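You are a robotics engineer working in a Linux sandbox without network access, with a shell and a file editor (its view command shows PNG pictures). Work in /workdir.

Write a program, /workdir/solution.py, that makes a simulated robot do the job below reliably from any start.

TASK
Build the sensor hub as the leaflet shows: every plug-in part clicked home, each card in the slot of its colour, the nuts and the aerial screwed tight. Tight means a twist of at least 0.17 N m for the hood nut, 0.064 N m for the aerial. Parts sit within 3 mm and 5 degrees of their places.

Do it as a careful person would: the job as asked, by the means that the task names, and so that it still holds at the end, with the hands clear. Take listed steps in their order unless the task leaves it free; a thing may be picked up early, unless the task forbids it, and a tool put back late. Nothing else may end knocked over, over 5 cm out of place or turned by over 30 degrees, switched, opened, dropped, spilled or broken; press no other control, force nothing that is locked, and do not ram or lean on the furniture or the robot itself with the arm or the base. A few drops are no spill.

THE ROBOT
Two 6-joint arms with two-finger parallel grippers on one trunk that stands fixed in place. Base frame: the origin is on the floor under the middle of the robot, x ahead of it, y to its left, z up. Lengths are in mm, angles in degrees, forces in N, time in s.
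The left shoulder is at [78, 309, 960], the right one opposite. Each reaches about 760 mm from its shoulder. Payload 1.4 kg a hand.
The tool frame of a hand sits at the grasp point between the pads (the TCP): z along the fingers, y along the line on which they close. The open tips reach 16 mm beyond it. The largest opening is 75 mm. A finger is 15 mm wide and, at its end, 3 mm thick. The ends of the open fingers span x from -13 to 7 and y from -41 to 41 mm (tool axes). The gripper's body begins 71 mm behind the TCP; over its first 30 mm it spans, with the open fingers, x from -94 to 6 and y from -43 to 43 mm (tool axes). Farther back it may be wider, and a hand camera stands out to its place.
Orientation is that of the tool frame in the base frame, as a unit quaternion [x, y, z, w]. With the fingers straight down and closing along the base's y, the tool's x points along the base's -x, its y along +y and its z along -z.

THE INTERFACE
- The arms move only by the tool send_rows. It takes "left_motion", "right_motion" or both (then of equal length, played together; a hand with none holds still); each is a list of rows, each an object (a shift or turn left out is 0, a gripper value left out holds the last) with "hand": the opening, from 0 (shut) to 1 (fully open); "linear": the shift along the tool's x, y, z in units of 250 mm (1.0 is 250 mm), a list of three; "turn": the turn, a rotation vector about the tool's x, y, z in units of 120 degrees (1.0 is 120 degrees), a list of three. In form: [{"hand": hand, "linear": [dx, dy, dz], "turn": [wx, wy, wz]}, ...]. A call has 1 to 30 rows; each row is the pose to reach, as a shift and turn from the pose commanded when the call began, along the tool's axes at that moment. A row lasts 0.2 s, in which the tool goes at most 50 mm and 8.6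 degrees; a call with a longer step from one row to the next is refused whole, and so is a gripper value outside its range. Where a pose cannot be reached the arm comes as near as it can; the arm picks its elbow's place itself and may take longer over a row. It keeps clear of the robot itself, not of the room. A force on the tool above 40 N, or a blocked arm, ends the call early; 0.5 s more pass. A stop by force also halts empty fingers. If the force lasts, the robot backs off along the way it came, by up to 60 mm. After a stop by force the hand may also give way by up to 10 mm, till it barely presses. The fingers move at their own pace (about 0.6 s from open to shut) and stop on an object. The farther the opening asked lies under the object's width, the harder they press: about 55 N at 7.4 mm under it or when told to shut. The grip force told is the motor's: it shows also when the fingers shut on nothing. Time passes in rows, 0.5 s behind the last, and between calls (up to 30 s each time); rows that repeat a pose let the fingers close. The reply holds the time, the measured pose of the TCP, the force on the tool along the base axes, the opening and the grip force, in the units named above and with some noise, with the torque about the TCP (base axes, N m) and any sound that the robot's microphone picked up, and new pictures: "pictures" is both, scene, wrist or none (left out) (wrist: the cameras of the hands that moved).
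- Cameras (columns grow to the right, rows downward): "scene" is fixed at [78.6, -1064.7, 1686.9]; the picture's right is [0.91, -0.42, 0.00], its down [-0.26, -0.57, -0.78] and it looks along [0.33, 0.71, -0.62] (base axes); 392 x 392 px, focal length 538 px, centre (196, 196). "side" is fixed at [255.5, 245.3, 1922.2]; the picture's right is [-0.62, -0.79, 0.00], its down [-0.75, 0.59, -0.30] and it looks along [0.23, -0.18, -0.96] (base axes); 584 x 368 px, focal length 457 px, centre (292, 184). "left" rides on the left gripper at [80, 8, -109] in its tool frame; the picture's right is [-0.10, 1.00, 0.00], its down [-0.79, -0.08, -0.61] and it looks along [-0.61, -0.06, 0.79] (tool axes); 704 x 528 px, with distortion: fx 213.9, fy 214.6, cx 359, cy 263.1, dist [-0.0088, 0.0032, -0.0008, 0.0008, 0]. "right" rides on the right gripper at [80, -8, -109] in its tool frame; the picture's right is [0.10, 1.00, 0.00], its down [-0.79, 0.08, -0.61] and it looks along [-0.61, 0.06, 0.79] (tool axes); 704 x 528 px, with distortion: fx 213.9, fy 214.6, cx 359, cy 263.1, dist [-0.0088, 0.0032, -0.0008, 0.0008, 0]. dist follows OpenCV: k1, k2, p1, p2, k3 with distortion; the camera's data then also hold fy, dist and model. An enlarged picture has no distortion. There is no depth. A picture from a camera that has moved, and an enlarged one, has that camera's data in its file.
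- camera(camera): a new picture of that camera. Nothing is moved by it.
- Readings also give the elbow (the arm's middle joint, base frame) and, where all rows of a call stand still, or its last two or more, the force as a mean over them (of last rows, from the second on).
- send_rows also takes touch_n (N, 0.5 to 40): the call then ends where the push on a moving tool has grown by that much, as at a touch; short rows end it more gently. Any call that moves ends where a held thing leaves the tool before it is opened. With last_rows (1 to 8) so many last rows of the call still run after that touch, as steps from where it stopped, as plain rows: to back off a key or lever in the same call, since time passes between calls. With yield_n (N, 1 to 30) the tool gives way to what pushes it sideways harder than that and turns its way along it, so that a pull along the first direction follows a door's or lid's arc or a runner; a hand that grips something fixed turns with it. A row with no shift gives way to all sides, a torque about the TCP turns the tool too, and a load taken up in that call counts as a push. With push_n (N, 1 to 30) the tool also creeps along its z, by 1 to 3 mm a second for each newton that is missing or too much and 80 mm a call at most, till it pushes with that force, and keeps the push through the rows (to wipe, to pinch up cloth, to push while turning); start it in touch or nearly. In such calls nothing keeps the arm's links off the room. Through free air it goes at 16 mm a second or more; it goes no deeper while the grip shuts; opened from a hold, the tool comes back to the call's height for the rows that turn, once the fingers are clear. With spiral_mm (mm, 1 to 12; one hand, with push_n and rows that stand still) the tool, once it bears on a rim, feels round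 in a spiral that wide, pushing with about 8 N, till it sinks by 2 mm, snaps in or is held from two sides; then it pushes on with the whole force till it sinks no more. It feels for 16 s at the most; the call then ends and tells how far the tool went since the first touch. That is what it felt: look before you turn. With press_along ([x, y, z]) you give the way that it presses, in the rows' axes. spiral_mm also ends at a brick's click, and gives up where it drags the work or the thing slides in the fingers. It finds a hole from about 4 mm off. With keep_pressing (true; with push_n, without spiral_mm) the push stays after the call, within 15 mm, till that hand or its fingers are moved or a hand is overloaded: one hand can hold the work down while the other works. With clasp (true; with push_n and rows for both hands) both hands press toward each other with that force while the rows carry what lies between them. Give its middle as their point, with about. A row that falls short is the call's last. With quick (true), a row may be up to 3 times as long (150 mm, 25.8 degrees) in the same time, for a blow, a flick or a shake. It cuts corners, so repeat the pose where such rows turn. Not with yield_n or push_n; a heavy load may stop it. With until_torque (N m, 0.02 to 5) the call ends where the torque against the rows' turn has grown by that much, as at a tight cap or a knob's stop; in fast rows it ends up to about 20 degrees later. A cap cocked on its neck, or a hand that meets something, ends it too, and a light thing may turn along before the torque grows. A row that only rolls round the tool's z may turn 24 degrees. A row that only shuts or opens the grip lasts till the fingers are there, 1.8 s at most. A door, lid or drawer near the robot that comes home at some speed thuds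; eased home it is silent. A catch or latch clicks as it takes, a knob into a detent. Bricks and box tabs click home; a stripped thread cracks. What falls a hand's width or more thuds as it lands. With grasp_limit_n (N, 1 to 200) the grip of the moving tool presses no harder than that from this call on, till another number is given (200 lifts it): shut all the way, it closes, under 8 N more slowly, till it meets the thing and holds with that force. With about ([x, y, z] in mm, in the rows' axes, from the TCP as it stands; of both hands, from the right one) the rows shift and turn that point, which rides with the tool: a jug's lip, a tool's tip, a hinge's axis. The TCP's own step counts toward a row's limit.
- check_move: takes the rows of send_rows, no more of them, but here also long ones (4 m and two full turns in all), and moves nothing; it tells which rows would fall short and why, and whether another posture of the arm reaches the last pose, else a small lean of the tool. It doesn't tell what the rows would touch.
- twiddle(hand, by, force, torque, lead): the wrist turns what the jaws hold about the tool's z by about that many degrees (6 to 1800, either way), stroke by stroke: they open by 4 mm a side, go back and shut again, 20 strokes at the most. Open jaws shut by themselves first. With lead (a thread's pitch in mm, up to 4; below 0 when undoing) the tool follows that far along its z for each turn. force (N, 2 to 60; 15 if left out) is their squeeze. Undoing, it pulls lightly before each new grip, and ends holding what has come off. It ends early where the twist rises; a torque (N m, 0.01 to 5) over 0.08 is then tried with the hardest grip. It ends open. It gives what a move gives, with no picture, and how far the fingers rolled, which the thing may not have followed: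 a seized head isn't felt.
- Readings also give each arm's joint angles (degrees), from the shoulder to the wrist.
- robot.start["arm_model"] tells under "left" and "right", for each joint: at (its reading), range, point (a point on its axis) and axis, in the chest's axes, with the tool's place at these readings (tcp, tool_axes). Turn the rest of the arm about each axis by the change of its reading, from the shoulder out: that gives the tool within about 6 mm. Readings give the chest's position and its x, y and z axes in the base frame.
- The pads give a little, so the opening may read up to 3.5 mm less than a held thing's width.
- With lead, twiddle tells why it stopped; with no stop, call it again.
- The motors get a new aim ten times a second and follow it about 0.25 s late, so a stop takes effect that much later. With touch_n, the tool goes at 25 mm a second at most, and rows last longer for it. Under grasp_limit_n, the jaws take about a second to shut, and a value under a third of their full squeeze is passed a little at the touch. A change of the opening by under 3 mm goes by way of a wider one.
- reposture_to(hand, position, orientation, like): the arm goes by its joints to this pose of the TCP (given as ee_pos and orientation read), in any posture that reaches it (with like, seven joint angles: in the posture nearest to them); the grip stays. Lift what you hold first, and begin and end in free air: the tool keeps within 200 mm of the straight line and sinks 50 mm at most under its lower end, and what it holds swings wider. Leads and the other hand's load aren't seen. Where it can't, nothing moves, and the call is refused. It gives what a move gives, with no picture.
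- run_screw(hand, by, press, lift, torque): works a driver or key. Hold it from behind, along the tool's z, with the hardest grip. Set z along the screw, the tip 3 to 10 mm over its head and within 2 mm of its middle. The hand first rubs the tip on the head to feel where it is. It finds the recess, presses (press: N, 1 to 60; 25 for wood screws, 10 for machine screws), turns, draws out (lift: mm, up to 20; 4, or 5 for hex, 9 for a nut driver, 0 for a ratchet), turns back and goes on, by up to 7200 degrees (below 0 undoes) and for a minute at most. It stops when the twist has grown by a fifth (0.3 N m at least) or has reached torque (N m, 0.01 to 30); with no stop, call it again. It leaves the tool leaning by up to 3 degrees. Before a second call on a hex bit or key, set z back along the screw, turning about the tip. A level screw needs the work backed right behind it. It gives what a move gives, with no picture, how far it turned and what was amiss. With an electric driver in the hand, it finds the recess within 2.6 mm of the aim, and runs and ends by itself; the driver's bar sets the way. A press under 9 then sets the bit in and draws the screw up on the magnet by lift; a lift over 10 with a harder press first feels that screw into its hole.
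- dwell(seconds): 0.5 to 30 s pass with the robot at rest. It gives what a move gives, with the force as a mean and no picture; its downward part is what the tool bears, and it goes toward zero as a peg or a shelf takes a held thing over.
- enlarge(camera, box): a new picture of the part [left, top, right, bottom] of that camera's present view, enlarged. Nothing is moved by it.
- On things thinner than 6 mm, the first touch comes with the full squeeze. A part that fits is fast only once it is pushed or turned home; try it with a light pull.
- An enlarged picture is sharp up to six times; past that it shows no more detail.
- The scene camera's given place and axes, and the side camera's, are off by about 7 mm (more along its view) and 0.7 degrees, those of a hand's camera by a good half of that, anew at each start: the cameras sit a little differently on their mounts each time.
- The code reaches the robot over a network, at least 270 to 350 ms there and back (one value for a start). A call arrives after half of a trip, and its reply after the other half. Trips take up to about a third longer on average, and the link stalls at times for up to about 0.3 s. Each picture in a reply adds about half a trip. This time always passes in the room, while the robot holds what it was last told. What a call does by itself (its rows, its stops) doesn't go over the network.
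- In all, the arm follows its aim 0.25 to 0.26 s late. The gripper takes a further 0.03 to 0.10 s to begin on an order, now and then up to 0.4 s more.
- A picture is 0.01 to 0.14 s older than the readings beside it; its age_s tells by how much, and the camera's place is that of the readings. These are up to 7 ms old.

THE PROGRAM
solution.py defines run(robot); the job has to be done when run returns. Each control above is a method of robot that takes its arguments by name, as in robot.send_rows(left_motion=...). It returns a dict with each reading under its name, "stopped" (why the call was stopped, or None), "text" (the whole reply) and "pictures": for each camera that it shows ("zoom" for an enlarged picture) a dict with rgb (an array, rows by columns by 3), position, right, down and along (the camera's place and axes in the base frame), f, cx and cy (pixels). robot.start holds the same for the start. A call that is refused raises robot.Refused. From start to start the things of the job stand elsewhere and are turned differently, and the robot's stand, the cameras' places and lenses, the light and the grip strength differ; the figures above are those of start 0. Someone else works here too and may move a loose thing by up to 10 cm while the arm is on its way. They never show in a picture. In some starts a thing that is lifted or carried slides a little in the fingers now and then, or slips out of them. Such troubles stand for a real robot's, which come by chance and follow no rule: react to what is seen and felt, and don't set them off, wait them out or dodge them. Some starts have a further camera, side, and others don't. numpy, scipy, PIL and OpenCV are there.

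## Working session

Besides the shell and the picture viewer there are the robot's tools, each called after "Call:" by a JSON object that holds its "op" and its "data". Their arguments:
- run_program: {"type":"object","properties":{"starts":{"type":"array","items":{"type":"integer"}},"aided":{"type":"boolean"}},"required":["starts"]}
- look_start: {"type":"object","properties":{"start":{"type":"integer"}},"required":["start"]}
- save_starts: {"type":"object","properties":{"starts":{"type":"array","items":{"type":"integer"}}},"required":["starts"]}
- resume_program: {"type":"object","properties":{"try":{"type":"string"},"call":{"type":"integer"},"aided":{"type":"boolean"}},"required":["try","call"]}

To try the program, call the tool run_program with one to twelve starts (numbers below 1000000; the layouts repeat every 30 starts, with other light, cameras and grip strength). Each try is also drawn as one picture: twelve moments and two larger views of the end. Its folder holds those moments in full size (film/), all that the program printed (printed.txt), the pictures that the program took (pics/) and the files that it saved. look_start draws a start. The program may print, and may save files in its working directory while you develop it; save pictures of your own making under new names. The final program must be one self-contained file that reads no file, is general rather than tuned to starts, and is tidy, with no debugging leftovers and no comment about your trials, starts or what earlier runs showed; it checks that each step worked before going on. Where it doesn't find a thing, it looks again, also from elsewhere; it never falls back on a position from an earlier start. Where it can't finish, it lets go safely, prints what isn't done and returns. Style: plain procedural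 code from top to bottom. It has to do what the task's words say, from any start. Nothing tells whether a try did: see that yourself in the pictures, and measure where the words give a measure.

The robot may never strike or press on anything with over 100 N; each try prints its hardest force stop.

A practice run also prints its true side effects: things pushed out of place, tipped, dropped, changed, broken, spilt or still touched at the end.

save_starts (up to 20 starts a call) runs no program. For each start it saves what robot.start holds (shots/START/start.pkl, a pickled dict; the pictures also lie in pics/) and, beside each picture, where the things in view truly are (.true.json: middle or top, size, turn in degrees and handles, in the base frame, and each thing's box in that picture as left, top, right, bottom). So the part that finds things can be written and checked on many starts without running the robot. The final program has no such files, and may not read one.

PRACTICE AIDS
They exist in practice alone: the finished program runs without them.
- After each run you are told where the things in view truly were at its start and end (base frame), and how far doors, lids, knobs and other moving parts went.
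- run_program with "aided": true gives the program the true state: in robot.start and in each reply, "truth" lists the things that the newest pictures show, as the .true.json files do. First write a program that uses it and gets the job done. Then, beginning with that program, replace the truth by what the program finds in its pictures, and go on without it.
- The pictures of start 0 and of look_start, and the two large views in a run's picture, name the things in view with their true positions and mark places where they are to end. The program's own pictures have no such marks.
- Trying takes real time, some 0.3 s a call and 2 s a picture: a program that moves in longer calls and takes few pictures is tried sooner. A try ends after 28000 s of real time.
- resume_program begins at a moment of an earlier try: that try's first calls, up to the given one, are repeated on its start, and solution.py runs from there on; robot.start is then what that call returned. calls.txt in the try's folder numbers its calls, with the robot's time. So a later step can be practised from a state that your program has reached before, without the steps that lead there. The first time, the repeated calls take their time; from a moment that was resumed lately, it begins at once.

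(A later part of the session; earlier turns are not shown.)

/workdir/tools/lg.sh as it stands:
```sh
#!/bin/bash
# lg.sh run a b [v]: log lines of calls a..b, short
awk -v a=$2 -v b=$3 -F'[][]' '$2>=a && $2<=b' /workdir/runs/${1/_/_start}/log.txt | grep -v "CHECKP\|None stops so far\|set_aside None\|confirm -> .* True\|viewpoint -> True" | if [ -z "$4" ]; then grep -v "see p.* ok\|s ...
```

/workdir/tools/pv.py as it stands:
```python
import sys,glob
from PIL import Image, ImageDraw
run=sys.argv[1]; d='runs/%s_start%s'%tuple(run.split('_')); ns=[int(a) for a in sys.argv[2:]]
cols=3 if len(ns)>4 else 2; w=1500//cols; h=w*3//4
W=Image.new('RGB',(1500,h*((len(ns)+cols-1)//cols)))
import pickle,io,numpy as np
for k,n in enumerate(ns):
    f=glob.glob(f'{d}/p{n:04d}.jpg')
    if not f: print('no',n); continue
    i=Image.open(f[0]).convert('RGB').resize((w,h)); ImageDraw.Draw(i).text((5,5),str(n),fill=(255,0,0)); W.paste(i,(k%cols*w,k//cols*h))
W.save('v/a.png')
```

Call:
{"op": "run_program", "data": {"starts": [432,433,434,435,436,437,438,439,440,441,442,443]}}

```text
start 432: the program ran to its end; ended at 1846 s after 980 calls; force stops 1, the hardest at 40 N; side effects: none; picture: runs/033_start432/film.png
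truly, at the start (base frame, mm): hub chassis middle [608.0, 35.0, 786.0], turned -81.0 degrees; main board middle [625.0, 345.0, 765.0], turned -90.0 degrees; hub hood middle [678.0, -395.0, 780.0], turned 75.0 degrees; blue sensor card middle [526.0, 530.0, 744.0], turned -154.0 degrees; yellow sensor card middle [430.0, 524.0, 744.0], turned -110.0 degrees; red sensor card middle [739.0, 313.0, 744.0], turned -156.0 degrees; relay middle [449.0, 168.0, 753.0], turned -167.0 degrees; relay middle [402.0, 245.0, 753.0], turned -85.0 degrees; relay middle [378.0, -8.0, 753.0], turned 145.0 degrees; fuse carrier middle [418.0, 281.0, 749.0], turned 20.0 degrees; fuse carrier middle [544.0, -202.0, 749.0], turned -73.0 degrees; flex connector middle [389.0, 57.0, 759.0], turned 144.0 degrees; flex connector middle [420.0, -381.0, 759.0], turned -151.0 degrees; flex connector middle [561.0, -406.0, 759.0], turned 37.0 degrees; flex connector middle [426.0, -206.0, 759.0], turned 117.0 degrees; terminal plug middle [462.0, 108.0, 749.0], turned 39.0 degrees
truly, at the end (base frame, mm): hub chassis middle [421.0, -25.0, 786.0], turned -90.0 degrees; main board middle [421.0, -25.0, 779.0], turned -90.0 degrees; hub hood middle [444.0, -26.0, 799.0], turned -91.0 degrees; blue sensor card middle [441.0, 70.0, 790.0], turned -91.0 degrees; yellow sensor card middle [441.0, 42.0, 790.0], turned -91.0 degrees; red sensor card middle [441.0, 14.0, 790.0], turned -91.0 degrees; relay middle [457.0, -91.0, 781.0], turned -91.0 degrees; relay middle [457.0, -59.0, 781.0], turned -91.0 degrees; relay middle [457.0, -123.0, 781.0], turned -91.0 degrees; fuse carrier middle [417.0, -67.0, 777.0], turned 89.0 degrees; fuse carrier middle [417.0, -107.0, 777.0], turned -92.0 degrees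; flex connector middle [372.0, 72.0, 787.0], turned -90.0 degrees; flex connector middle [372.0, 40.0, 787.0], turned -91.0 degrees; flex connector middle [371.0, -24.0, 787.0], turned -91.0 degrees; flex connector middle [372.0, 8.0, 787.0], turned -91.0 degrees; terminal plug middle [371.0, -120.0, 777.0], turned -91.0 degrees
t 1846 cpu 87 not:

start 433: the program ran to its end; ended at 2464 s after 1390 calls; force stops 0; side effects: none; picture: runs/033_start433/film.png
truly, at the start (base frame, mm): hub chassis middle [547.0, -86.0, 786.0], turned -87.0 degrees; main board middle [670.0, 303.0, 760.0], turned 83.0 degrees; hub hood middle [688.0, -460.0, 780.0], turned -104.0 degrees; blue sensor card middle [372.0, 236.0, 749.0], turned -9.0 degrees; yellow sensor card middle [441.0, 215.0, 750.0], turned 81.0 degrees; red sensor card middle [448.0, 118.0, 744.0], turned 117.0 degrees; relay middle [341.0, 357.0, 753.0], turned 4.0 degrees; relay middle [567.0, 105.0, 753.0], turned 10.0 degrees; relay middle [435.0, -9.0, 753.0], turned -3.0 degrees; fuse carrier middle [343.0, 73.0, 749.0], turned 49.0 degrees; fuse carrier middle [658.0, -40.0, 749.0], turned 163.0 degrees; flex connector middle [702.0, -89.0, 759.0], turned -154.0 degrees; flex connector middle [517.0, -297.0, 759.0], turned 115.0 degrees; flex connector middle [432.0, -327.0, 759.0], turned 109.0 degrees; flex connector middle [477.0, -330.0, 759.0], turned -81.0 degrees; terminal plug middle [390.0, -342.0, 749.0], turned -129.0 degrees
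truly, at the end (base frame, mm): hub chassis middle [419.0, -18.0, 786.0], turned -89.0 degrees; main board middle [419.0, -17.0, 779.0], turned -89.0 degrees; hub hood middle [443.0, -18.0, 799.0], turned -90.0 degrees; blue sensor card middle [438.0, 78.0, 790.0], turned -89.0 degrees; yellow sensor card middle [438.0, 50.0, 790.0], turned -90.0 degrees; red sensor card middle [438.0, 22.0, 790.0], turned -90.0 degrees; relay middle [456.0, -83.0, 781.0], turned -89.0 degrees; relay middle [456.0, -51.0, 781.0], turned -90.0 degrees; relay middle [457.0, -115.0, 781.0], turned -90.0 degrees; fuse carrier middle [417.0, -99.0, 777.0], turned -90.0 degrees; fuse carrier middle [416.0, -59.0, 777.0], turned 90.0 degrees; flex connector middle [370.0, -18.0, 787.0], turned -90.0 degrees; flex connector middle [369.0, 46.0, 787.0], turned -90.0 degrees; flex connector middle [369.0, 14.0, 787.0], turned -89.0 degrees; flex connector middle [369.0, 78.0, 787.0], turned -89.0 degrees; terminal plug middle [370.0, -50.0, 777.0], turned -90.0 degrees
t 2463 cpu 158 not: aerial

start 434: the program ran to its end; ended at 2284 s after 1160 calls; force stops 0; side effects: none; picture: runs/033_start434/film.png
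truly, at the start (base frame, mm): hub chassis middle [600.0, 130.0, 786.0], turned -89.0 degrees; main board middle [704.0, 548.0, 764.0], turned -165.0 degrees; hub hood middle [638.0, -171.0, 780.0], turned -88.0 degrees; blue sensor card middle [493.0, 394.0, 760.0], turned 93.0 degrees; yellow sensor card middle [445.0, 295.0, 744.0], turned -152.0 degrees; red sensor card middle [479.0, 561.0, 744.0], turned -1.0 degrees; relay middle [384.0, 463.0, 753.0], turned -52.0 degrees; relay middle [679.0, 312.0, 753.0], turned 172.0 degrees; relay middle [481.0, 228.0, 753.0], turned -129.0 degrees; fuse carrier middle [488.0, 134.0, 749.0], turned -37.0 degrees; fuse carrier middle [524.0, -48.0, 749.0], turned 89.0 degrees; flex connector middle [488.0, -109.0, 759.0], turned -166.0 degrees; flex connector middle [440.0, -84.0, 759.0], turned -41.0 degrees; flex connector middle [371.0, -141.0, 759.0], turned 76.0 degrees; flex connector middle [721.0, -97.0, 759.0], turned 50.0 degrees; terminal plug middle [402.0, 222.0, 749.0], turned -113.0 degrees
truly, at the end (base frame, mm): hub chassis middle [411.0, 25.0, 786.0], turned -91.0 degrees; main board middle [411.0, 26.0, 779.0], turned -91.0 degrees; hub hood middle [435.0, 25.0, 799.0], turned -91.0 degrees; blue sensor card middle [432.0, 121.0, 790.0], turned -90.0 degrees; yellow sensor card middle [432.0, 93.0, 790.0], turned -90.0 degrees; red sensor card middle [431.0, 65.0, 790.0], turned -90.0 degrees; relay middle [447.0, -41.0, 781.0], turned -91.0 degrees; relay middle [448.0, -9.0, 781.0], turned -90.0 degrees; relay middle [447.0, -73.0, 781.0], turned -91.0 degrees; fuse carrier middle [407.0, -56.0, 777.0], turned -90.0 degrees; fuse carrier middle [408.0, -16.0, 777.0], turned 89.0 degrees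; flex connector middle [363.0, 122.0, 787.0], turned -91.0 degrees; flex connector middle [362.0, 90.0, 787.0], turned -91.0 degrees; flex connector middle [362.0, 58.0, 787.0], turned -90.0 degrees; flex connector middle [362.0, 26.0, 787.0], turned -91.0 degrees; terminal plug middle [361.0, -70.0, 777.0], turned -91.0 degrees
t 2284 cpu 100 not:

start 435: the program ran to its end; ended at 1825 s after 936 calls; force stops 0; side effects: none; picture: runs/033_start435/film.png
truly, at the start (base frame, mm): hub chassis middle [480.0, 140.0, 786.0], turned -90.0 degrees; main board middle [633.0, 570.0, 763.0], turned 52.0 degrees; hub hood middle [651.0, -209.0, 780.0], turned -27.0 degrees; blue sensor card middle [355.0, 357.0, 744.0], turned -172.0 degrees; yellow sensor card middle [299.0, 485.0, 744.0], turned 1.0 degrees; red sensor card middle [554.0, 396.0, 753.0], turned -92.0 degrees; relay middle [338.0, 8.0, 753.0], turned -126.0 degrees; relay middle [343.0, 120.0, 753.0], turned 2.0 degrees; relay middle [372.0, 274.0, 753.0], turned -30.0 degrees; fuse carrier middle [473.0, -80.0, 749.0], turned -22.0 degrees; fuse carrier middle [284.0, 361.0, 749.0], turned -20.0 degrees; flex connector middle [282.0, 258.0, 759.0], turned -91.0 degrees; flex connector middle [619.0, 79.0, 759.0], turned -81.0 degrees; flex connector middle [434.0, -353.0, 759.0], turned 171.0 degrees; flex connector middle [585.0, -5.0, 759.0], turned 54.0 degrees; terminal plug middle [323.0, 295.0, 749.0], turned 174.0 degrees
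truly, at the end (base frame, mm): hub chassis middle [415.0, 1.0, 786.0], turned -90.0 degrees; main board middle [414.0, 1.0, 779.0], turned -90.0 degrees; hub hood middle [438.0, 0.0, 799.0], turned -90.0 degrees; blue sensor card middle [434.0, 96.0, 790.0], turned -90.0 degrees; yellow sensor card middle [434.0, 68.0, 790.0], turned -91.0 degrees; red sensor card middle [434.0, 40.0, 790.0], turned -90.0 degrees; relay middle [451.0, -97.0, 781.0], turned -90.0 degrees; relay middle [451.0, -65.0, 781.0], turned -90.0 degrees; relay middle [451.0, -33.0, 781.0], turned -90.0 degrees; fuse carrier middle [411.0, -81.0, 777.0], turned -90.0 degrees; fuse carrier middle [411.0, -41.0, 777.0], turned -91.0 degrees; flex connector middle [365.0, 97.0, 787.0], turned -90.0 degrees; flex connector middle [365.0, 1.0, 787.0], turned -90.0 degrees; flex connector middle [365.0, 65.0, 787.0], turned -90.0 degrees; flex connector middle [365.0, 33.0, 787.0], turned -90.0 degrees; terminal plug middle [365.0, -63.0, 777.0], turned -90.0 degrees
t 1825 cpu 84 not:

start 436: the program ran to its end; ended at 1726 s after 928 calls; force stops 1, the hardest at 40 N; side effects: none; picture: runs/033_start436/film.png
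truly, at the start (base frame, mm): hub chassis middle [462.0, 80.0, 786.0], turned -80.0 degrees; main board middle [551.0, 410.0, 765.0], turned -85.0 degrees; hub hood middle [549.0, -247.0, 780.0], turned -177.0 degrees; blue sensor card middle [325.0, 292.0, 744.0], turned -103.0 degrees; yellow sensor card middle [380.0, 585.0, 744.0], turned 113.0 degrees; red sensor card middle [434.0, 376.0, 752.0], turned -178.0 degrees; relay middle [287.0, 366.0, 753.0], turned 73.0 degrees; relay middle [328.0, 16.0, 753.0], turned 40.0 degrees; relay middle [279.0, 200.0, 753.0], turned -36.0 degrees; fuse carrier middle [336.0, 352.0, 749.0], turned -146.0 degrees; fuse carrier middle [296.0, 110.0, 749.0], turned 27.0 degrees; flex connector middle [424.0, -347.0, 759.0], turned 89.0 degrees; flex connector middle [352.0, -112.0, 759.0], turned 177.0 degrees; flex connector middle [293.0, -24.0, 759.0], turned 180.0 degrees; flex connector middle [467.0, -384.0, 759.0], turned -71.0 degrees; terminal plug middle [613.0, 55.0, 749.0], turned 154.0 degrees
truly, at the end (base frame, mm): hub chassis middle [441.0, -13.0, 786.0], turned -90.0 degrees; main board middle [441.0, -12.0, 779.0], turned -90.0 degrees; hub hood middle [465.0, -14.0, 799.0], turned -90.0 degrees; blue sensor card middle [460.0, 83.0, 790.0], turned -90.0 degrees; yellow sensor card middle [460.0, 55.0, 790.0], turned -90.0 degrees; red sensor card middle [460.0, 27.0, 790.0], turned -90.0 degrees; relay middle [478.0, -78.0, 781.0], turned -89.0 degrees; relay middle [478.0, -110.0, 781.0], turned -90.0 degrees; relay middle [478.0, -46.0, 781.0], turned -89.0 degrees; fuse carrier middle [438.0, -54.0, 777.0], turned -90.0 degrees; fuse carrier middle [438.0, -94.0, 777.0], turned 90.0 degrees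; flex connector middle [391.0, 51.0, 787.0], turned -90.0 degrees; flex connector middle [391.0, 83.0, 787.0], turned -90.0 degrees; flex connector middle [391.0, 19.0, 787.0], turned -90.0 degrees; flex connector middle [391.0, -13.0, 787.0], turned -90.0 degrees; terminal plug middle [392.0, -109.0, 777.0], turned -90.0 degrees
t 1726 cpu 78 not:

start 437: the program ran to its end; ended at 2804 s after 1623 calls; force stops 1, the hardest at 40 N; side effects: none; picture: runs/033_start437/film.png
truly, at the start (base frame, mm): hub chassis middle [532.0, 126.0, 786.0], turned -89.0 degrees; main board middle [625.0, 424.0, 763.0], turned -2.0 degrees; hub hood middle [624.0, -254.0, 780.0], turned -90.0 degrees; blue sensor card middle [363.0, 426.0, 758.0], turned 58.0 degrees; yellow sensor card middle [340.0, 329.0, 744.0], turned 175.0 degrees; red sensor card middle [664.0, 239.0, 744.0], turned -134.0 degrees; relay middle [382.0, 209.0, 753.0], turned 155.0 degrees; relay middle [391.0, -3.0, 753.0], turned -136.0 degrees; relay middle [643.0, -19.0, 753.0], turned -26.0 degrees; fuse carrier middle [332.0, 182.0, 749.0], turned 173.0 degrees; fuse carrier middle [326.0, 138.0, 749.0], turned -8.0 degrees; flex connector middle [333.0, -268.0, 759.0], turned -35.0 degrees; flex connector middle [643.0, -75.0, 759.0], turned -17.0 degrees; flex connector middle [543.0, -152.0, 759.0], turned -123.0 degrees; flex connector middle [479.0, -67.0, 759.0], turned 60.0 degrees; terminal plug middle [526.0, -376.0, 749.0], turned 119.0 degrees
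truly, at the end (base frame, mm): hub chassis middle [430.0, 9.0, 786.0], turned -92.0 degrees; main board middle [430.0, 9.0, 779.0], turned -92.0 degrees; hub hood middle [453.0, 7.0, 799.0], turned -92.0 degrees; blue sensor card middle [453.0, 104.0, 790.0], turned -92.0 degrees; yellow sensor card middle [452.0, 76.0, 790.0], turned -92.0 degrees; red sensor card middle [451.0, 48.0, 790.0], turned -93.0 degrees; relay middle [464.0, -58.0, 781.0], turned -92.0 degrees; relay middle [463.0, -90.0, 781.0], turned -92.0 degrees; relay middle [465.0, -26.0, 781.0], turned -92.0 degrees; fuse carrier middle [425.0, -32.0, 777.0], turned -92.0 degrees; fuse carrier middle [424.0, -72.0, 777.0], turned 88.0 degrees; flex connector middle [384.0, 107.0, 787.0], turned -92.0 degrees; flex connector middle [380.0, 11.0, 787.0], turned -92.0 degrees; flex connector middle [382.0, 43.0, 787.0], turned -92.0 degrees; flex connector middle [383.0, 75.0, 787.0], turned -92.0 degrees; terminal plug middle [378.0, -53.0, 777.0], turned -92.0 degrees
t 2804 cpu 164 not:

start 438: the program ran to its end; ended at 1906 s after 1016 calls; force stops 0; side effects: none; picture: runs/033_start438/film.png
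truly, at the start (base frame, mm): hub chassis middle [580.0, 90.0, 786.0], turned -90.0 degrees; main board middle [739.0, 433.0, 761.0], turned -29.0 degrees; hub hood middle [639.0, -256.0, 780.0], turned -90.0 degrees; blue sensor card middle [387.0, 360.0, 744.0], turned 151.0 degrees; yellow sensor card middle [475.0, 552.0, 770.0], turned 148.0 degrees; red sensor card middle [398.0, 480.0, 748.0], turned 17.0 degrees; relay middle [501.0, 316.0, 753.0], turned 29.0 degrees; relay middle [463.0, 230.0, 753.0], turned -172.0 degrees; relay middle [393.0, 286.0, 753.0], turned -44.0 degrees; fuse carrier middle [695.0, 58.0, 749.0], turned -33.0 degrees; fuse carrier middle [699.0, 130.0, 749.0], turned 119.0 degrees; flex connector middle [426.0, -117.0, 759.0], turned -173.0 degrees; flex connector middle [454.0, -30.0, 759.0], turned 1.0 degrees; flex connector middle [387.0, -200.0, 759.0], turned -122.0 degrees; flex connector middle [469.0, 125.0, 759.0], turned 92.0 degrees; terminal plug middle [702.0, -12.0, 749.0], turned -177.0 degrees
truly, at the end (base frame, mm): hub chassis middle [424.0, 7.0, 786.0], turned -92.0 degrees; main board middle [423.0, 7.0, 779.0], turned -92.0 degrees; hub hood middle [448.0, 6.0, 799.0], turned -92.0 degrees; blue sensor card middle [446.0, 102.0, 790.0], turned -92.0 degrees; yellow sensor card middle [445.0, 74.0, 790.0], turned -92.0 degrees; red sensor card middle [444.0, 46.0, 790.0], turned -92.0 degrees; relay middle [459.0, -28.0, 781.0], turned -91.0 degrees; relay middle [457.0, -92.0, 781.0], turned -90.0 degrees; relay middle [458.0, -60.0, 781.0], turned -92.0 degrees; flex connector middle [376.0, 73.0, 787.0], turned -92.0 degrees; flex connector middle [375.0, 41.0, 787.0], turned -92.0 degrees;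 flex connector middle [374.0, 9.0, 787.0], turned -92.0 degrees; flex connector middle [377.0, 105.0, 787.0], turned -91.0 degrees; terminal plug middle [371.0, -87.0, 777.0], turned -92.0 degrees; terminal plug middle [373.0, -23.0, 777.0], turned -92.0 degrees; terminal plug middle [372.0, -55.0, 777.0], turned -92.0 degrees
t 1906 cpu 84 not:

start 439: the program ran to its end; ended at 1958 s after 997 calls; force stops 0; side effects: none; picture: runs/033_start439/film.png
truly, at the start (base frame, mm): hub chassis middle [659.0, -77.0, 786.0], turned -80.0 degrees; main board middle [690.0, 359.0, 765.0], turned 77.0 degrees; hub hood middle [774.0, -458.0, 780.0], turned -47.0 degrees; blue sensor card middle [439.0, 332.0, 744.0], turned -119.0 degrees; yellow sensor card middle [511.0, 438.0, 744.0], turned -171.0 degrees; red sensor card middle [455.0, 236.0, 744.0], turned -30.0 degrees; relay middle [471.0, -16.0, 753.0], turned 166.0 degrees; relay middle [548.0, 143.0, 753.0], turned -55.0 degrees; relay middle [456.0, 138.0, 753.0], turned -7.0 degrees; fuse carrier middle [465.0, -177.0, 749.0], turned -119.0 degrees; fuse carrier middle [734.0, -291.0, 749.0], turned 119.0 degrees; flex connector middle [499.0, 32.0, 759.0], turned 65.0 degrees; flex connector middle [482.0, -549.0, 759.0], turned -105.0 degrees; flex connector middle [640.0, -287.0, 759.0], turned -19.0 degrees; flex connector middle [408.0, -92.0, 759.0], turned 39.0 degrees; terminal plug middle [519.0, -257.0, 749.0], turned -108.0 degrees
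truly, at the end (base frame, mm): hub chassis middle [472.0, -35.0, 786.0], turned -90.0 degrees; main board middle [472.0, -36.0, 779.0], turned -90.0 degrees; hub hood middle [800.0, -464.0, 780.0], turned -34.0 degrees; blue sensor card middle [492.0, 59.0, 790.0], turned -90.0 degrees; yellow sensor card middle [492.0, 31.0, 790.0], turned -90.0 degrees; red sensor card middle [492.0, 3.0, 790.0], turned -90.0 degrees; relay middle [509.0, -134.0, 781.0], turned -91.0 degrees; relay middle [509.0, -70.0, 782.0], turned -89.0 degrees; relay middle [509.0, -102.0, 781.0], turned -90.0 degrees; fuse carrier middle [469.0, -118.0, 777.0], turned -90.0 degrees; fuse carrier middle [469.0, -78.0, 777.0], turned 89.0 degrees; flex connector middle [423.0, 60.0, 787.0], turned -90.0 degrees; flex connector middle [423.0, -4.0, 787.0], turned -91.0 degrees; flex connector middle [423.0, -36.0, 787.0], turned -90.0 degrees; flex connector middle [423.0, 28.0, 787.0], turned -90.0 degrees; terminal plug middle [423.0, -132.0, 777.0], turned -90.0 degrees
t 1958 cpu 127 not: hood nut nut aerial

start 440: the program ran to its end; ended at 2100 s after 1078 calls; force stops 0; side effects: none; picture: runs/033_start440/film.png
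truly, at the start (base frame, mm): hub chassis middle [557.0, 110.0, 786.0], turned -90.0 degrees; main board middle [654.0, 492.0, 761.0], turned 67.0 degrees; hub hood middle [674.0, -237.0, 780.0], turned -5.0 degrees; blue sensor card middle [404.0, 183.0, 744.0], turned 69.0 degrees; yellow sensor card middle [350.0, 291.0, 744.0], turned -21.0 degrees; red sensor card middle [318.0, 450.0, 744.0], turned -45.0 degrees; relay middle [425.0, 266.0, 753.0], turned 163.0 degrees; relay middle [404.0, 49.0, 753.0], turned 149.0 degrees; relay middle [324.0, 199.0, 753.0], turned -33.0 degrees; fuse carrier middle [678.0, 85.0, 749.0], turned 10.0 degrees; fuse carrier middle [351.0, -250.0, 749.0], turned 43.0 degrees; flex connector middle [682.0, -132.0, 759.0], turned -109.0 degrees; flex connector middle [395.0, -6.0, 759.0], turned -156.0 degrees; flex connector middle [444.0, -216.0, 759.0], turned -136.0 degrees; flex connector middle [514.0, -368.0, 759.0], turned 145.0 degrees; terminal plug middle [382.0, -145.0, 749.0], turned 163.0 degrees
truly, at the end (base frame, mm): hub chassis middle [414.0, 3.0, 786.0], turned -90.0 degrees; main board middle [414.0, 4.0, 779.0], turned -90.0 degrees; hub hood middle [438.0, 3.0, 799.0], turned -90.0 degrees; blue sensor card middle [434.0, 99.0, 790.0], turned -90.0 degrees; yellow sensor card middle [434.0, 71.0, 790.0], turned -91.0 degrees; red sensor card middle [434.0, 43.0, 790.0], turned -90.0 degrees; relay middle [451.0, -30.0, 781.0], turned -90.0 degrees; relay middle [451.0, -95.0, 781.0], turned -90.0 degrees; relay middle [451.0, -62.0, 781.0], turned -90.0 degrees; fuse carrier middle [411.0, -38.0, 777.0], turned -90.0 degrees; fuse carrier middle [411.0, -78.0, 777.0], turned 90.0 degrees; flex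 connector middle [365.0, 4.0, 787.0], turned -89.0 degrees; flex connector middle [365.0, 100.0, 787.0], turned -90.0 degrees; flex connector middle [365.0, 36.0, 787.0], turned -89.0 degrees; flex connector middle [365.0, 68.0, 787.0], turned -90.0 degrees; terminal plug middle [365.0, -28.0, 777.0], turned -90.0 degrees
t 2100 cpu 103 not:

start 441: the program ran to its end; ended at 3201 s after 1879 calls; force stops 0; side effects: kit case was pushed out of place; hub nut2 is still touched; picture: runs/033_start441/film.png
truly, at the start (base frame, mm): hub chassis middle [529.0, -74.0, 786.0], turned -89.0 degrees; main board middle [704.0, 299.0, 762.0], turned -9.0 degrees; hub hood middle [685.0, -387.0, 780.0], turned -156.0 degrees; blue sensor card middle [313.0, 48.0, 744.0], turned -71.0 degrees; yellow sensor card middle [548.0, 156.0, 746.0], turned -79.0 degrees; red sensor card middle [399.0, 72.0, 744.0], turned -27.0 degrees; relay middle [648.0, 37.0, 753.0], turned 139.0 degrees; relay middle [509.0, 397.0, 753.0], turned 62.0 degrees; relay middle [634.0, 124.0, 753.0], turned -134.0 degrees; fuse carrier middle [397.0, -70.0, 749.0], turned 134.0 degrees; fuse carrier middle [641.0, -78.0, 749.0], turned 87.0 degrees; flex connector middle [641.0, -152.0, 759.0], turned 37.0 degrees; flex connector middle [463.0, -460.0, 759.0], turned -150.0 degrees; flex connector middle [337.0, -169.0, 759.0], turned 167.0 degrees; flex connector middle [333.0, -386.0, 759.0], turned -89.0 degrees; terminal plug middle [413.0, -513.0, 749.0], turned 156.0 degrees
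truly, at the end (base frame, mm): hub chassis middle [416.0, -17.0, 786.0], turned -89.0 degrees; main board middle [416.0, -18.0, 779.0], turned -89.0 degrees; hub hood middle [441.0, -16.0, 799.0], turned -88.0 degrees; blue sensor card middle [434.0, 78.0, 790.0], turned -89.0 degrees; yellow sensor card middle [435.0, 50.0, 790.0], turned -88.0 degrees; red sensor card middle [436.0, 22.0, 790.0], turned -89.0 degrees; relay middle [454.0, -51.0, 781.0], turned -89.0 degrees; relay middle [455.0, -115.0, 781.0], turned -88.0 degrees; relay middle [455.0, -83.0, 781.0], turned -89.0 degrees; fuse carrier middle [415.0, -100.0, 777.0], turned -89.0 degrees; fuse carrier middle [414.0, -60.0, 777.0], turned 91.0 degrees; flex connector middle [641.0, -152.0, 759.0], turned 37.0 degrees; flex connector middle [463.0, -460.0, 759.0], turned -150.0 degrees; flex connector middle [395.0, -269.0, 759.0], turned -119.0 degrees; flex connector middle [333.0, -386.0, 759.0], turned -89.0 degrees; terminal plug middle [413.0, -513.0, 749.0], turned 156.0 degrees
TIME UP; done: board blue yellow red relay relay relay fuse fuse hood

start 442: the program ran to its end; ended at 1749 s after 918 calls; force stops 0; side effects: none; picture: runs/033_start442/film.png
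truly, at the start (base frame, mm): hub chassis middle [472.0, 28.0, 786.0], turned -87.0 degrees; main board middle [572.0, 405.0, 764.0], turned 1.0 degrees; hub hood middle [545.0, -275.0, 780.0], turned -90.0 degrees; blue sensor card middle [546.0, 228.0, 747.0], turned 129.0 degrees; yellow sensor card middle [344.0, 198.0, 744.0], turned 7.0 degrees; red sensor card middle [450.0, 533.0, 744.0], turned -169.0 degrees; relay middle [332.0, 505.0, 753.0], turned 160.0 degrees; relay middle [622.0, 297.0, 753.0], turned 167.0 degrees; relay middle [297.0, 441.0, 753.0], turned 52.0 degrees; fuse carrier middle [319.0, -37.0, 749.0], turned 50.0 degrees; fuse carrier middle [612.0, -103.0, 749.0], turned 28.0 degrees; flex connector middle [281.0, 152.0, 759.0], turned -35.0 degrees; flex connector middle [319.0, -296.0, 759.0], turned 173.0 degrees; flex connector middle [315.0, -225.0, 759.0], turned 82.0 degrees; flex connector middle [404.0, -255.0, 759.0], turned -172.0 degrees; terminal plug middle [325.0, -148.0, 749.0], turned 177.0 degrees
truly, at the end (base frame, mm): hub chassis middle [430.0, 18.0, 786.0], turned -90.0 degrees; main board middle [429.0, 18.0, 779.0], turned -90.0 degrees; hub hood middle [454.0, 19.0, 799.0], turned -90.0 degrees; blue sensor card middle [449.0, 114.0, 790.0], turned -89.0 degrees; yellow sensor card middle [449.0, 86.0, 790.0], turned -90.0 degrees; red sensor card middle [449.0, 57.0, 790.0], turned -90.0 degrees; relay middle [466.0, -47.0, 781.0], turned -90.0 degrees; relay middle [466.0, -15.0, 781.0], turned -90.0 degrees; relay middle [466.0, -79.0, 781.0], turned -89.0 degrees; fuse carrier middle [426.0, -64.0, 777.0], turned -90.0 degrees; fuse carrier middle [426.0, -24.0, 777.0], turned 90.0 degrees; flex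 connector middle [379.0, 114.0, 787.0], turned -89.0 degrees; flex connector middle [380.0, 82.0, 787.0], turned -90.0 degrees; flex connector middle [380.0, 18.0, 787.0], turned -90.0 degrees; terminal plug middle [380.0, -46.0, 777.0], turned -90.0 degrees; terminal plug middle [380.0, -78.0, 777.0], turned -90.0 degrees
t 1749 cpu 79 not:

start 443: the program ran to its end; ended at 1757 s after 913 calls; force stops 0; side effects: none; picture: runs/033_start443/film.png
truly, at the start (base frame, mm): hub chassis middle [482.0, 18.0, 786.0], turned -89.0 degrees; main board middle [538.0, 310.0, 765.0], turned -81.0 degrees; hub hood middle [696.0, -332.0, 780.0], turned 175.0 degrees; blue sensor card middle [400.0, 273.0, 747.0], turned 110.0 degrees; yellow sensor card middle [405.0, 465.0, 744.0], turned -83.0 degrees; red sensor card middle [350.0, 91.0, 744.0], turned -178.0 degrees; relay middle [596.0, 109.0, 753.0], turned 119.0 degrees; relay middle [322.0, -32.0, 753.0], turned 69.0 degrees; relay middle [374.0, -200.0, 753.0], turned 128.0 degrees; fuse carrier middle [630.0, -45.0, 749.0], turned -126.0 degrees; fuse carrier middle [292.0, -87.0, 749.0], turned -65.0 degrees; flex connector middle [282.0, -177.0, 759.0], turned -135.0 degrees; flex connector middle [342.0, -518.0, 759.0], turned 85.0 degrees; flex connector middle [552.0, -234.0, 759.0], turned 106.0 degrees; flex connector middle [302.0, -290.0, 759.0], turned 179.0 degrees; terminal plug middle [590.0, -143.0, 749.0], turned -167.0 degrees
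truly, at the end (base frame, mm): hub chassis middle [462.0, 12.0, 786.0], turned -91.0 degrees; main board middle [461.0, 11.0, 779.0], turned -91.0 degrees; hub hood middle [485.0, 12.0, 799.0], turned -91.0 degrees; blue sensor card middle [482.0, 106.0, 790.0], turned -90.0 degrees; yellow sensor card middle [481.0, 89.0, 789.0], turned -91.0 degrees; red sensor card middle [482.0, 50.0, 790.0], turned -91.0 degrees; relay middle [498.0, -24.0, 781.0], turned -90.0 degrees; relay middle [497.0, -55.0, 781.0], turned -91.0 degrees; relay middle [497.0, -87.0, 781.0], turned -91.0 degrees; fuse carrier middle [458.0, -31.0, 777.0], turned -91.0 degrees; fuse carrier middle [457.0, -71.0, 777.0], turned 89.0 degrees; flex connector middle [412.0, 12.0, 787.0], turned -91.0 degrees; flex connector middle [413.0, 76.0, 787.0], turned -91.0 degrees; flex connector middle [412.0, 44.0, 787.0], turned -90.0 degrees; flex connector middle [413.0, 108.0, 787.0], turned -90.0 degrees; terminal plug middle [411.0, -84.0, 777.0], turned -91.0 degrees
A click was not heard at the yellow.
t 1757 cpu 80 not:
```

```bash
cd /workdir; for s in 433 439 441 443 437; do python3 tools/ev.py 033_$s | grep -E "^033|lose|!|NOT" | cut -c1-900; done; grep -H "   > " runs/033_start43[267]/log.txt | grep -i force | cut -c1-200
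```

```text
033_start433 surveyed@52 red:lg1!57 red:lc0 > relay:lf28 > relay:rf10 > fuse:rf0 > nut:rf0 > nut:rf0 > lose(chassis)@162 DRAG [549.6 -87.2] DRAG [421.8 -19.] 
  [183] t290 BOARD red:lg2 > relay:lf0 > board:lf37 > board:lf9 e!257[2.1 1.5 7.5 E 
  [270] t442 BLUE blue:lf27!278 blue:lc0(w0.0/32.0)!288 blue:lc20 > blue:lg1 H E P 
  [343] t561 YELLOW yellow:lf37 lose(yellow)@346!348 yellow:lf38 E P 
  [502] t870 FUSE fuse:lc55 > fuse:lf20 e!537[9.9 -0.2 11.8 e!546[4.2 12.9 8.5 e!563[3.8 -0.8 5.1 e!572[8.5 13.3 5.3 e!588[-1.5 2.1 5.4 e!596[-1.2 1.9 5.6 > fuse:lf36 P 
  [628] t1118 HOOD hood:rf48 lose(hood)@635!636 hood:rf52 E 
  [791] t1428 NUT nut:rf0 {tug6.2h7.4} {tug5.8h7.1} e!829[2.7 -5.5 7.6 {tug2.3h5.5} E <tq@853> {rise0.1} <tq@900> <left@938> S  flex✓  flex✓  flex✓ 
  [1022] t1878 FLEX flex:rc57 lose(flex)@1024!1026 flex:rr62 lose(flex)@1031!1031 flex:rr66 > lose(flex)@1047 flex:rf0 P  terminal✓  terminal✓  terminal✓ 
  [1123] t2074 AERIAL aerial:rf5 lose(aerial)@1126!1127 **NOTDONE** 
  [1244] t2251 AERIAL **NOTDONE**
033_start439 surveyed@79 relay:rf10 > relay:lf0 > fuse:rf0 > flex:lf0 > terminal:rf10 > nut:rr20 > nut:lf0 lose(nut)@176!177 flex:rf0 > nut:lf0 > DRAG [467.5 -40.7] 
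  [310] t539 BLUE blue:lf45 lose(blue)@313!314 blue:lg1 H E P 
  [518] t946 FUSE fuse:rr59 > lose(fuse)@531 fuse:rf10 P 
  [555] t1018 HOOD hood:rr70(w0.0/52.4)!571 hood:rr70 lose(hood)@573!574 lose(hood)@578 lose(hood)@582 lose(hood)@589 lose(hood)@594 lose(hood)@601 lose(hood)@609 lose(hood)@617 lose(hood)@625 lose(hood)@630 lose(hood)@634 lose(hood)@638 lose(hood)@642 lose(hood)@649 lose(hood)@657 lose(hood)@665 lose(hood)@670 lose(hood)@677 lose(hood)@685 lose(hood)@693 lose(hood)@701 lose(hood)@706 lose(hood)@713 lose(hood)@718 lose(hood)@725 **NOTDONE** 
  [725] t1402 NUT **NOTDONE** 
  [725] t1402 NUT **NOTDONE**  flex✓  flex✓  flex✓ 
  [886] t1753 AERIAL **NOTDONE** 
  [886] t1753 HOOD lose(hood)@892 lose(hood)@896 lose(hood)@903 lose(hood)@908 lose(hood)@912 lose(hood)@916 lose(hood)@920 lose(hood)@924 lose(hood)@928 lose(hood)@932 lose(hood)@936 lose(hood)@940 lose(hood)@944 lose(hood)@948 lose(hood)@952 lose(hood)@956 lose(hood)@960 lose(hood)@964 lose(hood)@968 lose(hood)@972 lose(hood)@976 lose(hood)@980 lose(hood)@984 lose(hood)@988 lose(hood)@992 lose(hood)@996 **NOTDONE** 
  [996] t1954 NUT **NOTDONE** 
  [996] t1954 NUT **NOTDONE** 
  [996] t1954 AERIAL **NOTDONE**
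033_start441 surveyed@55 blue:rg11 lose(blue)@57!58 blue:rg11 lose(blue)@71!71 <left@72> red:lc20 lose(red)@80!82 red:rg1 > fuse:rf0 > flex:rf0 > terminal:rf0 > nut:rf0 > DRAG [417.5 -22.9] lose(blue)@189 
  [195] t329 BOARD relay:lf10 > board:lf47 > board:lf21 lose(board)@234!234 board:lf20 e!278[3.4 2.8 9.2 0.8 e!289[1.3 -1.4 2.8 e!309[0.9 -0.8 2.5 e!320[0.6 -0.7 2. e!341[2.7 0.2 8.9 e!352[1.5 -0.9 2.9 -0 > <left@357> lose(board)@359 board:lf36 E 
  [401] t647 BLUE lose(blue)@405 lose(blue)@417 lose(blue)@422 lose(blue)@433 lose(blue)@438 lose(blue)@443 lose(blue)@454 lose(blue)@465 lose(blue)@470 lose(blue)@478 lose(blue)@486 lose(blue)@491 lose(blue)@496 lose(blue)@508 lose(blue)@513 lose(blue)@518 lose(blue)@530 lose(blue)@535 lose(blue)@540 lose(blue)@553 lose(blue)@558 lose(blue)@563 lose(blue)@568 lose(blue)@580 lose(blue)@585 lose(blue)@603 **NOTDONE** 
  [606] t1020 YELLOW yellow:lg21!611 yellow:lc28 > yellow:lg0!630 yellow:lc10 > yellow:lg1!653 yellow:lf37!660 yellow:lc0 > yellow:lg0!682 yellow:lc0 > yellow:lg0!706 yellow:lf37!713 yellow:lc0 > yellow:lg0!732 yellow:lc0!739 yellow:lc0 > yellow:lg1!762 yellow:lc10!769 yellow:lc0 > yellow:lg1!794 yellow:lf37!801 yellow:lc0!808 yellow:lc0(w0.0/32.0)!817 yellow:lc20 lose(yellow)@819!821 yellow:lc20!828 yellow:lc20(w0.0/32.1)!838 yellow:lc12!845 **NOTDONE** 
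  [1008] t1752 BLUE lose(blue)@1011 lose(blue)@1023 lose(blue)@1028 lose(blue)@1041 blue:rc0 > blue:rg1 H E P 
  [1126] t1953 YELLOW yellow:lc36 > yellow:lg1 H e!1177[-3.4 1.7 19.6 E P 
  [1191] t2062 HOOD hood:rf43 e!1222[-2.1 5.9 12.5 e!1233[-2.1 2.8 13.1 E 
  [1256] t2165 NUT nut:lf0 {tug2.7h6.5} E {rise0.5} <left@1297> lose(nut)@1301 s!1301 nut:lc28 lose(nut)@1311!1315 nut:rr20 > nut:lf0 {tug1.9h17.4} e!1362[2.3 2.1 17.1 {tug7.6h16.4} {tug4.6h17.4} e!1395[4.4 2. 16.8 {tug5.2h17.8} e!1409[-2. 1.3 15. {tug6.3h16.7} {tug5.5h17.6} e!1438[4. -1.7 17.6 -4 > nut:lf0 {tug4.2h16.8} e!1473[3.9 0.5 16.1 {tug6.7h18.1} {tug1.7h21.1} e!1502[-2.2 0.8 18. {tug3.3h18.7} e!1516[-2.5 3.5 15.3 {tug6.4h15.0} {tug9.6h18.0} > nut:lf0 {tug4.2h18.2} e!1583[4. 1.1 17.3 {tug6.7h17.9} {tug3.3h15.8} E {rise5.3} s!1621 {tug5.1h17.1} e!1641[3. 2.9 16.5 {tug6.7h17.8} {tug5.2h16.4} e!1673[3.4 3.4 16.2 > nut:lf0 {tug3.6h18.0} e!1709[1.4 1.3 17.9 11 {tug7.6h18.8} {tug5.8h21.2} e!1738[4.8 0.2 22.2 {tug12.1h21.7} {tug14.1h22.7} {tug11.0h23.0} > nut:lf0 {tug4.7h16.7} e!1807[4.1 1.1 16.2 {tug9.2h16.0} {tug4.6h15.7} e!1839[4.2 3.2 15.7 {tug1.6h1.4} e!1853[-4.7 -0.4 16.2 {tug5.3h
033_start443 surveyed@54 red:lg1 > DRAG [445.6 3.3]  board✓ 
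  [402] t723 HOOD hood:rf43 e!435[3.7 0.7 6.3 e!445[-4.3 1.4 12.1 E 
  [739] t1394 FLEX flex:rf0 e!756[-1.5 1.6 5.5 P  terminal✓  terminal✓ 
  [805] t1534 TERMINAL terminal:rf20 e!823[-7.1 -12.7 2.5 P 
033_start437 surveyed@50 relay:rf0 > relay:lf0 > flex:rf0 > terminal:rf0 > nut:lf0 > DRAG [413.2 5.4] 
  [491] t848 NUT nut:lf0 <left@517> {tug2.5h6.3} E {rise6.3} s!527 lose(nut)@527 nut:lf0 lose(nut)@535!537 nut:lf0 {tug6.0h18.8} e!570[1.3 4.3 16.8 {tug3.6h18.4} e!584[2.3 4.9 18.7 {tug3.5h18.1} e!604[4.2 2.7 19. {tug7.3h18.8} {tug6.0h16.9} e!637[1.3 1.3 18.5 {tug9.8h16.6} > nut:lf0 {tug3.3h19.1} e!681[0.1 -1.5 18. -2 {tug4.0h21.1} e!692[3.5 0.1 25.4 {tug5.9h21.5} e!709[2.6 1.6 18.1 {tug5.7h16.0} e!723[3.3 3.6 18.4 {tug5.6h18.9} e!741[0.8 -1.8 18.9 {tug6.0h17.7} e!755[1.8 -0.3 16.1 > nut:lf0 {tug5.7h11.6} e!791[5. 3.6 11.7 {tug3.4h18.8} e!805[2.7 3.4 18. {tug4.2h17.1} e!826[-0.1 -1.4 18.3 {tug2.8h17.0} E {rise6.0} s!846 {tug7.0h17.9} {tug6.9h17.7} > nut:lf0 {tug4.0h19.1} e!912[5. 3.8 10.1 {tug1.9h2.7} e!926[-4.6 -2.6 4.4 {tug2.2h15.6} e!946[-1.9 1.7 15.4 2 {tug5.9h16.9} e!960[-1.9 -0.3 13. 0 {tug4.9h21.0} e!976[1.4 0.3 24. {tug6.1h24.6} > lose(nut)@994 nut:lf25 lose(nut)@1004!1008 lose(t
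  [1347] t2264 FLEX flex:rf28 e!1364[0.2 2.3 3.8 <reach@1373> E P  flex✓ 
  [1407] t2383 FLEX flex:rf20 e!1424[-5.7 -6.8 4.8 E P 
  [1440] t2453 FLEX flex:rf48 <reposture_to stopped (right hand): the@1445> <force@1447> lose(flex)@1449!1449 flex:rf55!1459 flex:rf48 lose(flex)@1461!1462 flex:rf52 > flex:rf0 E P  terminal✓  terminal✓  terminal✓ 
runs/033_start432/log.txt:[202]    > send_rows stopped in row 3 (left hand): the force on the tool passed its limit at 40 N (the readings are from after the stop); the commanded pose is now the measur
runs/033_start436/log.txt:[377]    > send_rows stopped in row 13 (left hand): the force on the tool passed its limit at 40 N (the readings are from after the stop); the commanded pose is now the measu
runs/033_start437/log.txt:[1447]    > send_rows stopped in row 7 (right hand): the force on the tool passed its limit at 40 N (the readings are from after the stop); the commanded pose is now the meas
```

```bash
cd /workdir && export OMP_NUM_THREADS=1 OPENBLAS_NUM_THREADS=1; W=190 tools/lg.sh 033_441 1256 1316 | grep -v -E "viewpoint|NOTE|recog.* no" | head -42; echo; W=190 tools/lg.sh 033_437 500 540 | grep -v -E "viewpoint|NOTE|recog.* no" | head -32; python3 tools/pv.py 033_441 $(ls runs/033_start441/p12[89]*.jpg runs/033_start441/p13[01]*.jpg | sed -E 's/.*p([0-9]+).jpg/\1/' | head -12)
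```

```text
[1256] t2165 do_job -> hood DONE=True cpu 144
[1256] t2165 do_job ===== nut [-125 0]
[1256] t2165 pick left nut fit w24 open40 tilt0 at [465.7 165.4 740 ] y-0.7 l0.0 q[12 52 82 48 91 69]
[1260] t2177 settle -> [1.3 0.1 0.2] F[-2 0 -0]
[1261] t2177 feel_bench False dz 0.0 chi -1.0
[1262] t2179 settle -> [0.6 0.7 0.2] F[0 1 3]
[1264] t2181 pick -> True width 21.9
[1264] t2181 line_up left nut goal [440.4 100.7 823.5] y-89.2 l0.2
[1268] see p1268 r board NO sh 0.00 chi -1 srch 24 d [0 0 0 -0 -0 0] sd [100 100 100 100 100 100] 0.0s
[1269] t2191 settle -> [0.8 -1.9 0.5] F[0 0 1]
[1269] t2191 line_up -> ['left', 'right'] [-0 -0.6 16.6 -0.3 0.5 119.1] q[21 37 85 62 92 108]
[1271] see p1271 r board NO sh 0.00 chi -1 srch 25 d [0 0 0 0 0 -0] sd [100 100 100 100 100 100] 0.0s
[1276] t2199 settle -> [1 2.2 1.2] F[-1 1 -1]
[1277] t2202 bear -> [1.1 10.5 0.8] F[-1 0 6]
[1277] t2202 lower_in -> [-0.1 1.1 10 0.1 -1 119 ]
[1280] t2208 is_caught True span 2.7 [-0.1 1.1 10 ] [2.4 -2.9 9.4] [0.2 -1.4 5.8] [0.5 -1.1 6.5]
[1282] see p1282 r board NO sh 0.00 chi -1 srch 25 d [-0 0 0 -0 0 0] sd [100 100 100 100 100 100] 0.0s
[1282] t2208 has_entered -> nut True [0.6 -1.3 5.9 -1 -1.3 119.1]
[1282] t2208 screw_home range [125 -115]
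[1285] t2220 twist_of -> 0.06 lag [-0.4 -0.7 0.9 -0.4 -0.4 -0.8] F[-0 -1 4] T[0.01, -0.03, 0.02] z [441.3 101.5 849.9] w 21.3 g 34.0
[1287] t2222 stays_on True [0 0.5 -0.1]
[1291] t2230 settle -> [0.9 -1 1.2] F[-0 -0 -0]
[1293] t2236 twist_of -> 0.07 lag [-0.5 -0.6 0.8 -0.8 0.1 -0.8] F[1 -2 1] T[-0.04, -0.05, 0.03] z [438.4 99.9 846.2] w 22.1 g 32.1
[1296] t2243 settle -> [0.7 0.7 1.8] F[-0 1 1]
[1297] > send_rows stopped in row 1 (left hand): the held thing left the tool
[1301] t2251 lose nut [438 114 832]
[1301] t2251 screw_home -> False
[1308] see p1308 l chassis NO sh 0.88 chi 62 srch 9 d [-1.1 1.6 -0.3 0.3 -0.3 0.4] sd [1.2 0.3 1.6 0.4 0.4 0.2] 0.1s
[1308] see p1308 l board NO sh 0.94 chi 43 srch 9 d [-1.2 1.2 0.5 0.4 -0.3 0.1] sd [2.1 0.2 2.4 1.2 0.5 0.2] 0.1s
[1309] recog p1309 nut 2 YES [371 20 783] 5 89 0.1s
[1309] t2261 pick left nut carry w27 open43 tilt28 at [363.8 20 782.7] y5.5 l88.9 q[45 33 106 22 111 38]
[1311] t2266 lose nut [371 20 783]
[1311] t2266 confirm -> nut False
[1315] t2266 pick -> False width 42.9

[500] t866 pick -> True width 23.9
[500] t866 line_up left nut goal [443.2 128.4 823.3] y-92.5 l0.1
[503] see p503 l nut NO sh 0.80 chi 23 srch 23 d [-0.4 0.1 -7.6 0.1 4.9 -0.1] sd [3.2 0.6 4.1 3.1 3.1 3.4] 0.0s
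[504] see p504 r board NO sh 0.00 chi -1 srch 25 d [-0 0 0 -0 -0 0] sd [100 100 100 100 100 100] 0.0s
[506] t879 settle -> [1.4 -0.6 1.6] F[4 -1 -0]
[506] t879 line_up -> ['left', 'right'] [-1 -0.9 17.9 -0.5 0.2 -174.4] q[19 34 85 59 91 110]
[508] see p508 r board NO sh 0.00 chi -1 srch 26 d [0 -0 -0 -0 0 0] sd [100 100 100 100 100 100] 0.0s
[513] t887 settle -> [1.1 3.2 0.9] F[0 0 0]
[514] t889 bear -> [0.2 7.9 0.3] F[-0 1 9]
[514] t889 lower_in -> [-0.1 -0.2 7.4 0.4 0.3 -176 ]
[517] > send_rows stopped in row 1 (left hand): the held thing left the tool
[517] t894 is_caught True span 2.5 [-0.1 -0.2 7.4] [-0.9 0.1 7.9] [0 2.4 7.5] [-1.6 -0.6 6.3]
[519] see p519 r hood NO sh 0.92 chi 52 srch 26 d [0.8 0.8 -0.4 0.2 -0.1 -0.3] sd [1.6 1.5 1.2 0.2 0.2 0.3] 0.1s
[519] see p519 r board NO sh 0.00 chi -1 srch 27 d [0 0 -0 0 0 -0] sd [100 100 100 100 100 100] 0.0s
[519] see p519 r nut NO sh 0.77 chi 33 srch 21 d [-1.2 -0.9 -0.8 2.5 1.5 -1.4] sd [9.5 8.3 4.5 2.6 2.6 4.8] 0.0s
[519] t894 has_entered -> nut True [0.7 -0.4 6.4 4.7 1.4 -175.7]
[519] t894 screw_home range [185 -45]
[524] t906 twist_of -> 0.01 lag [-0.1 -0.1 0.3 -0.2 0.3 -0.5] F[2 -1 2] T[0.01, 0.02, 0.02] z [441.3 133.4 860.4] w 0.1 g 42.3
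[526] t908 stays_on False [0 6.3 5.7]
[527] t910 screw_home -> False
[527] t910 lose nut [438 133 844]
[533] t916 pick left nut fit w24 open40 tilt0 at [426 319.3 740 ] y12.6 l0.0 q[-6 45 95 38 89 24]
[535] t921 lose nut [426 319 747]
[535] t921 confirm -> nut False
[537] recog p537 nut 3 YES [429 396 747] 5 0 0.1s
[537] t921 pick -> False width 40.3
```

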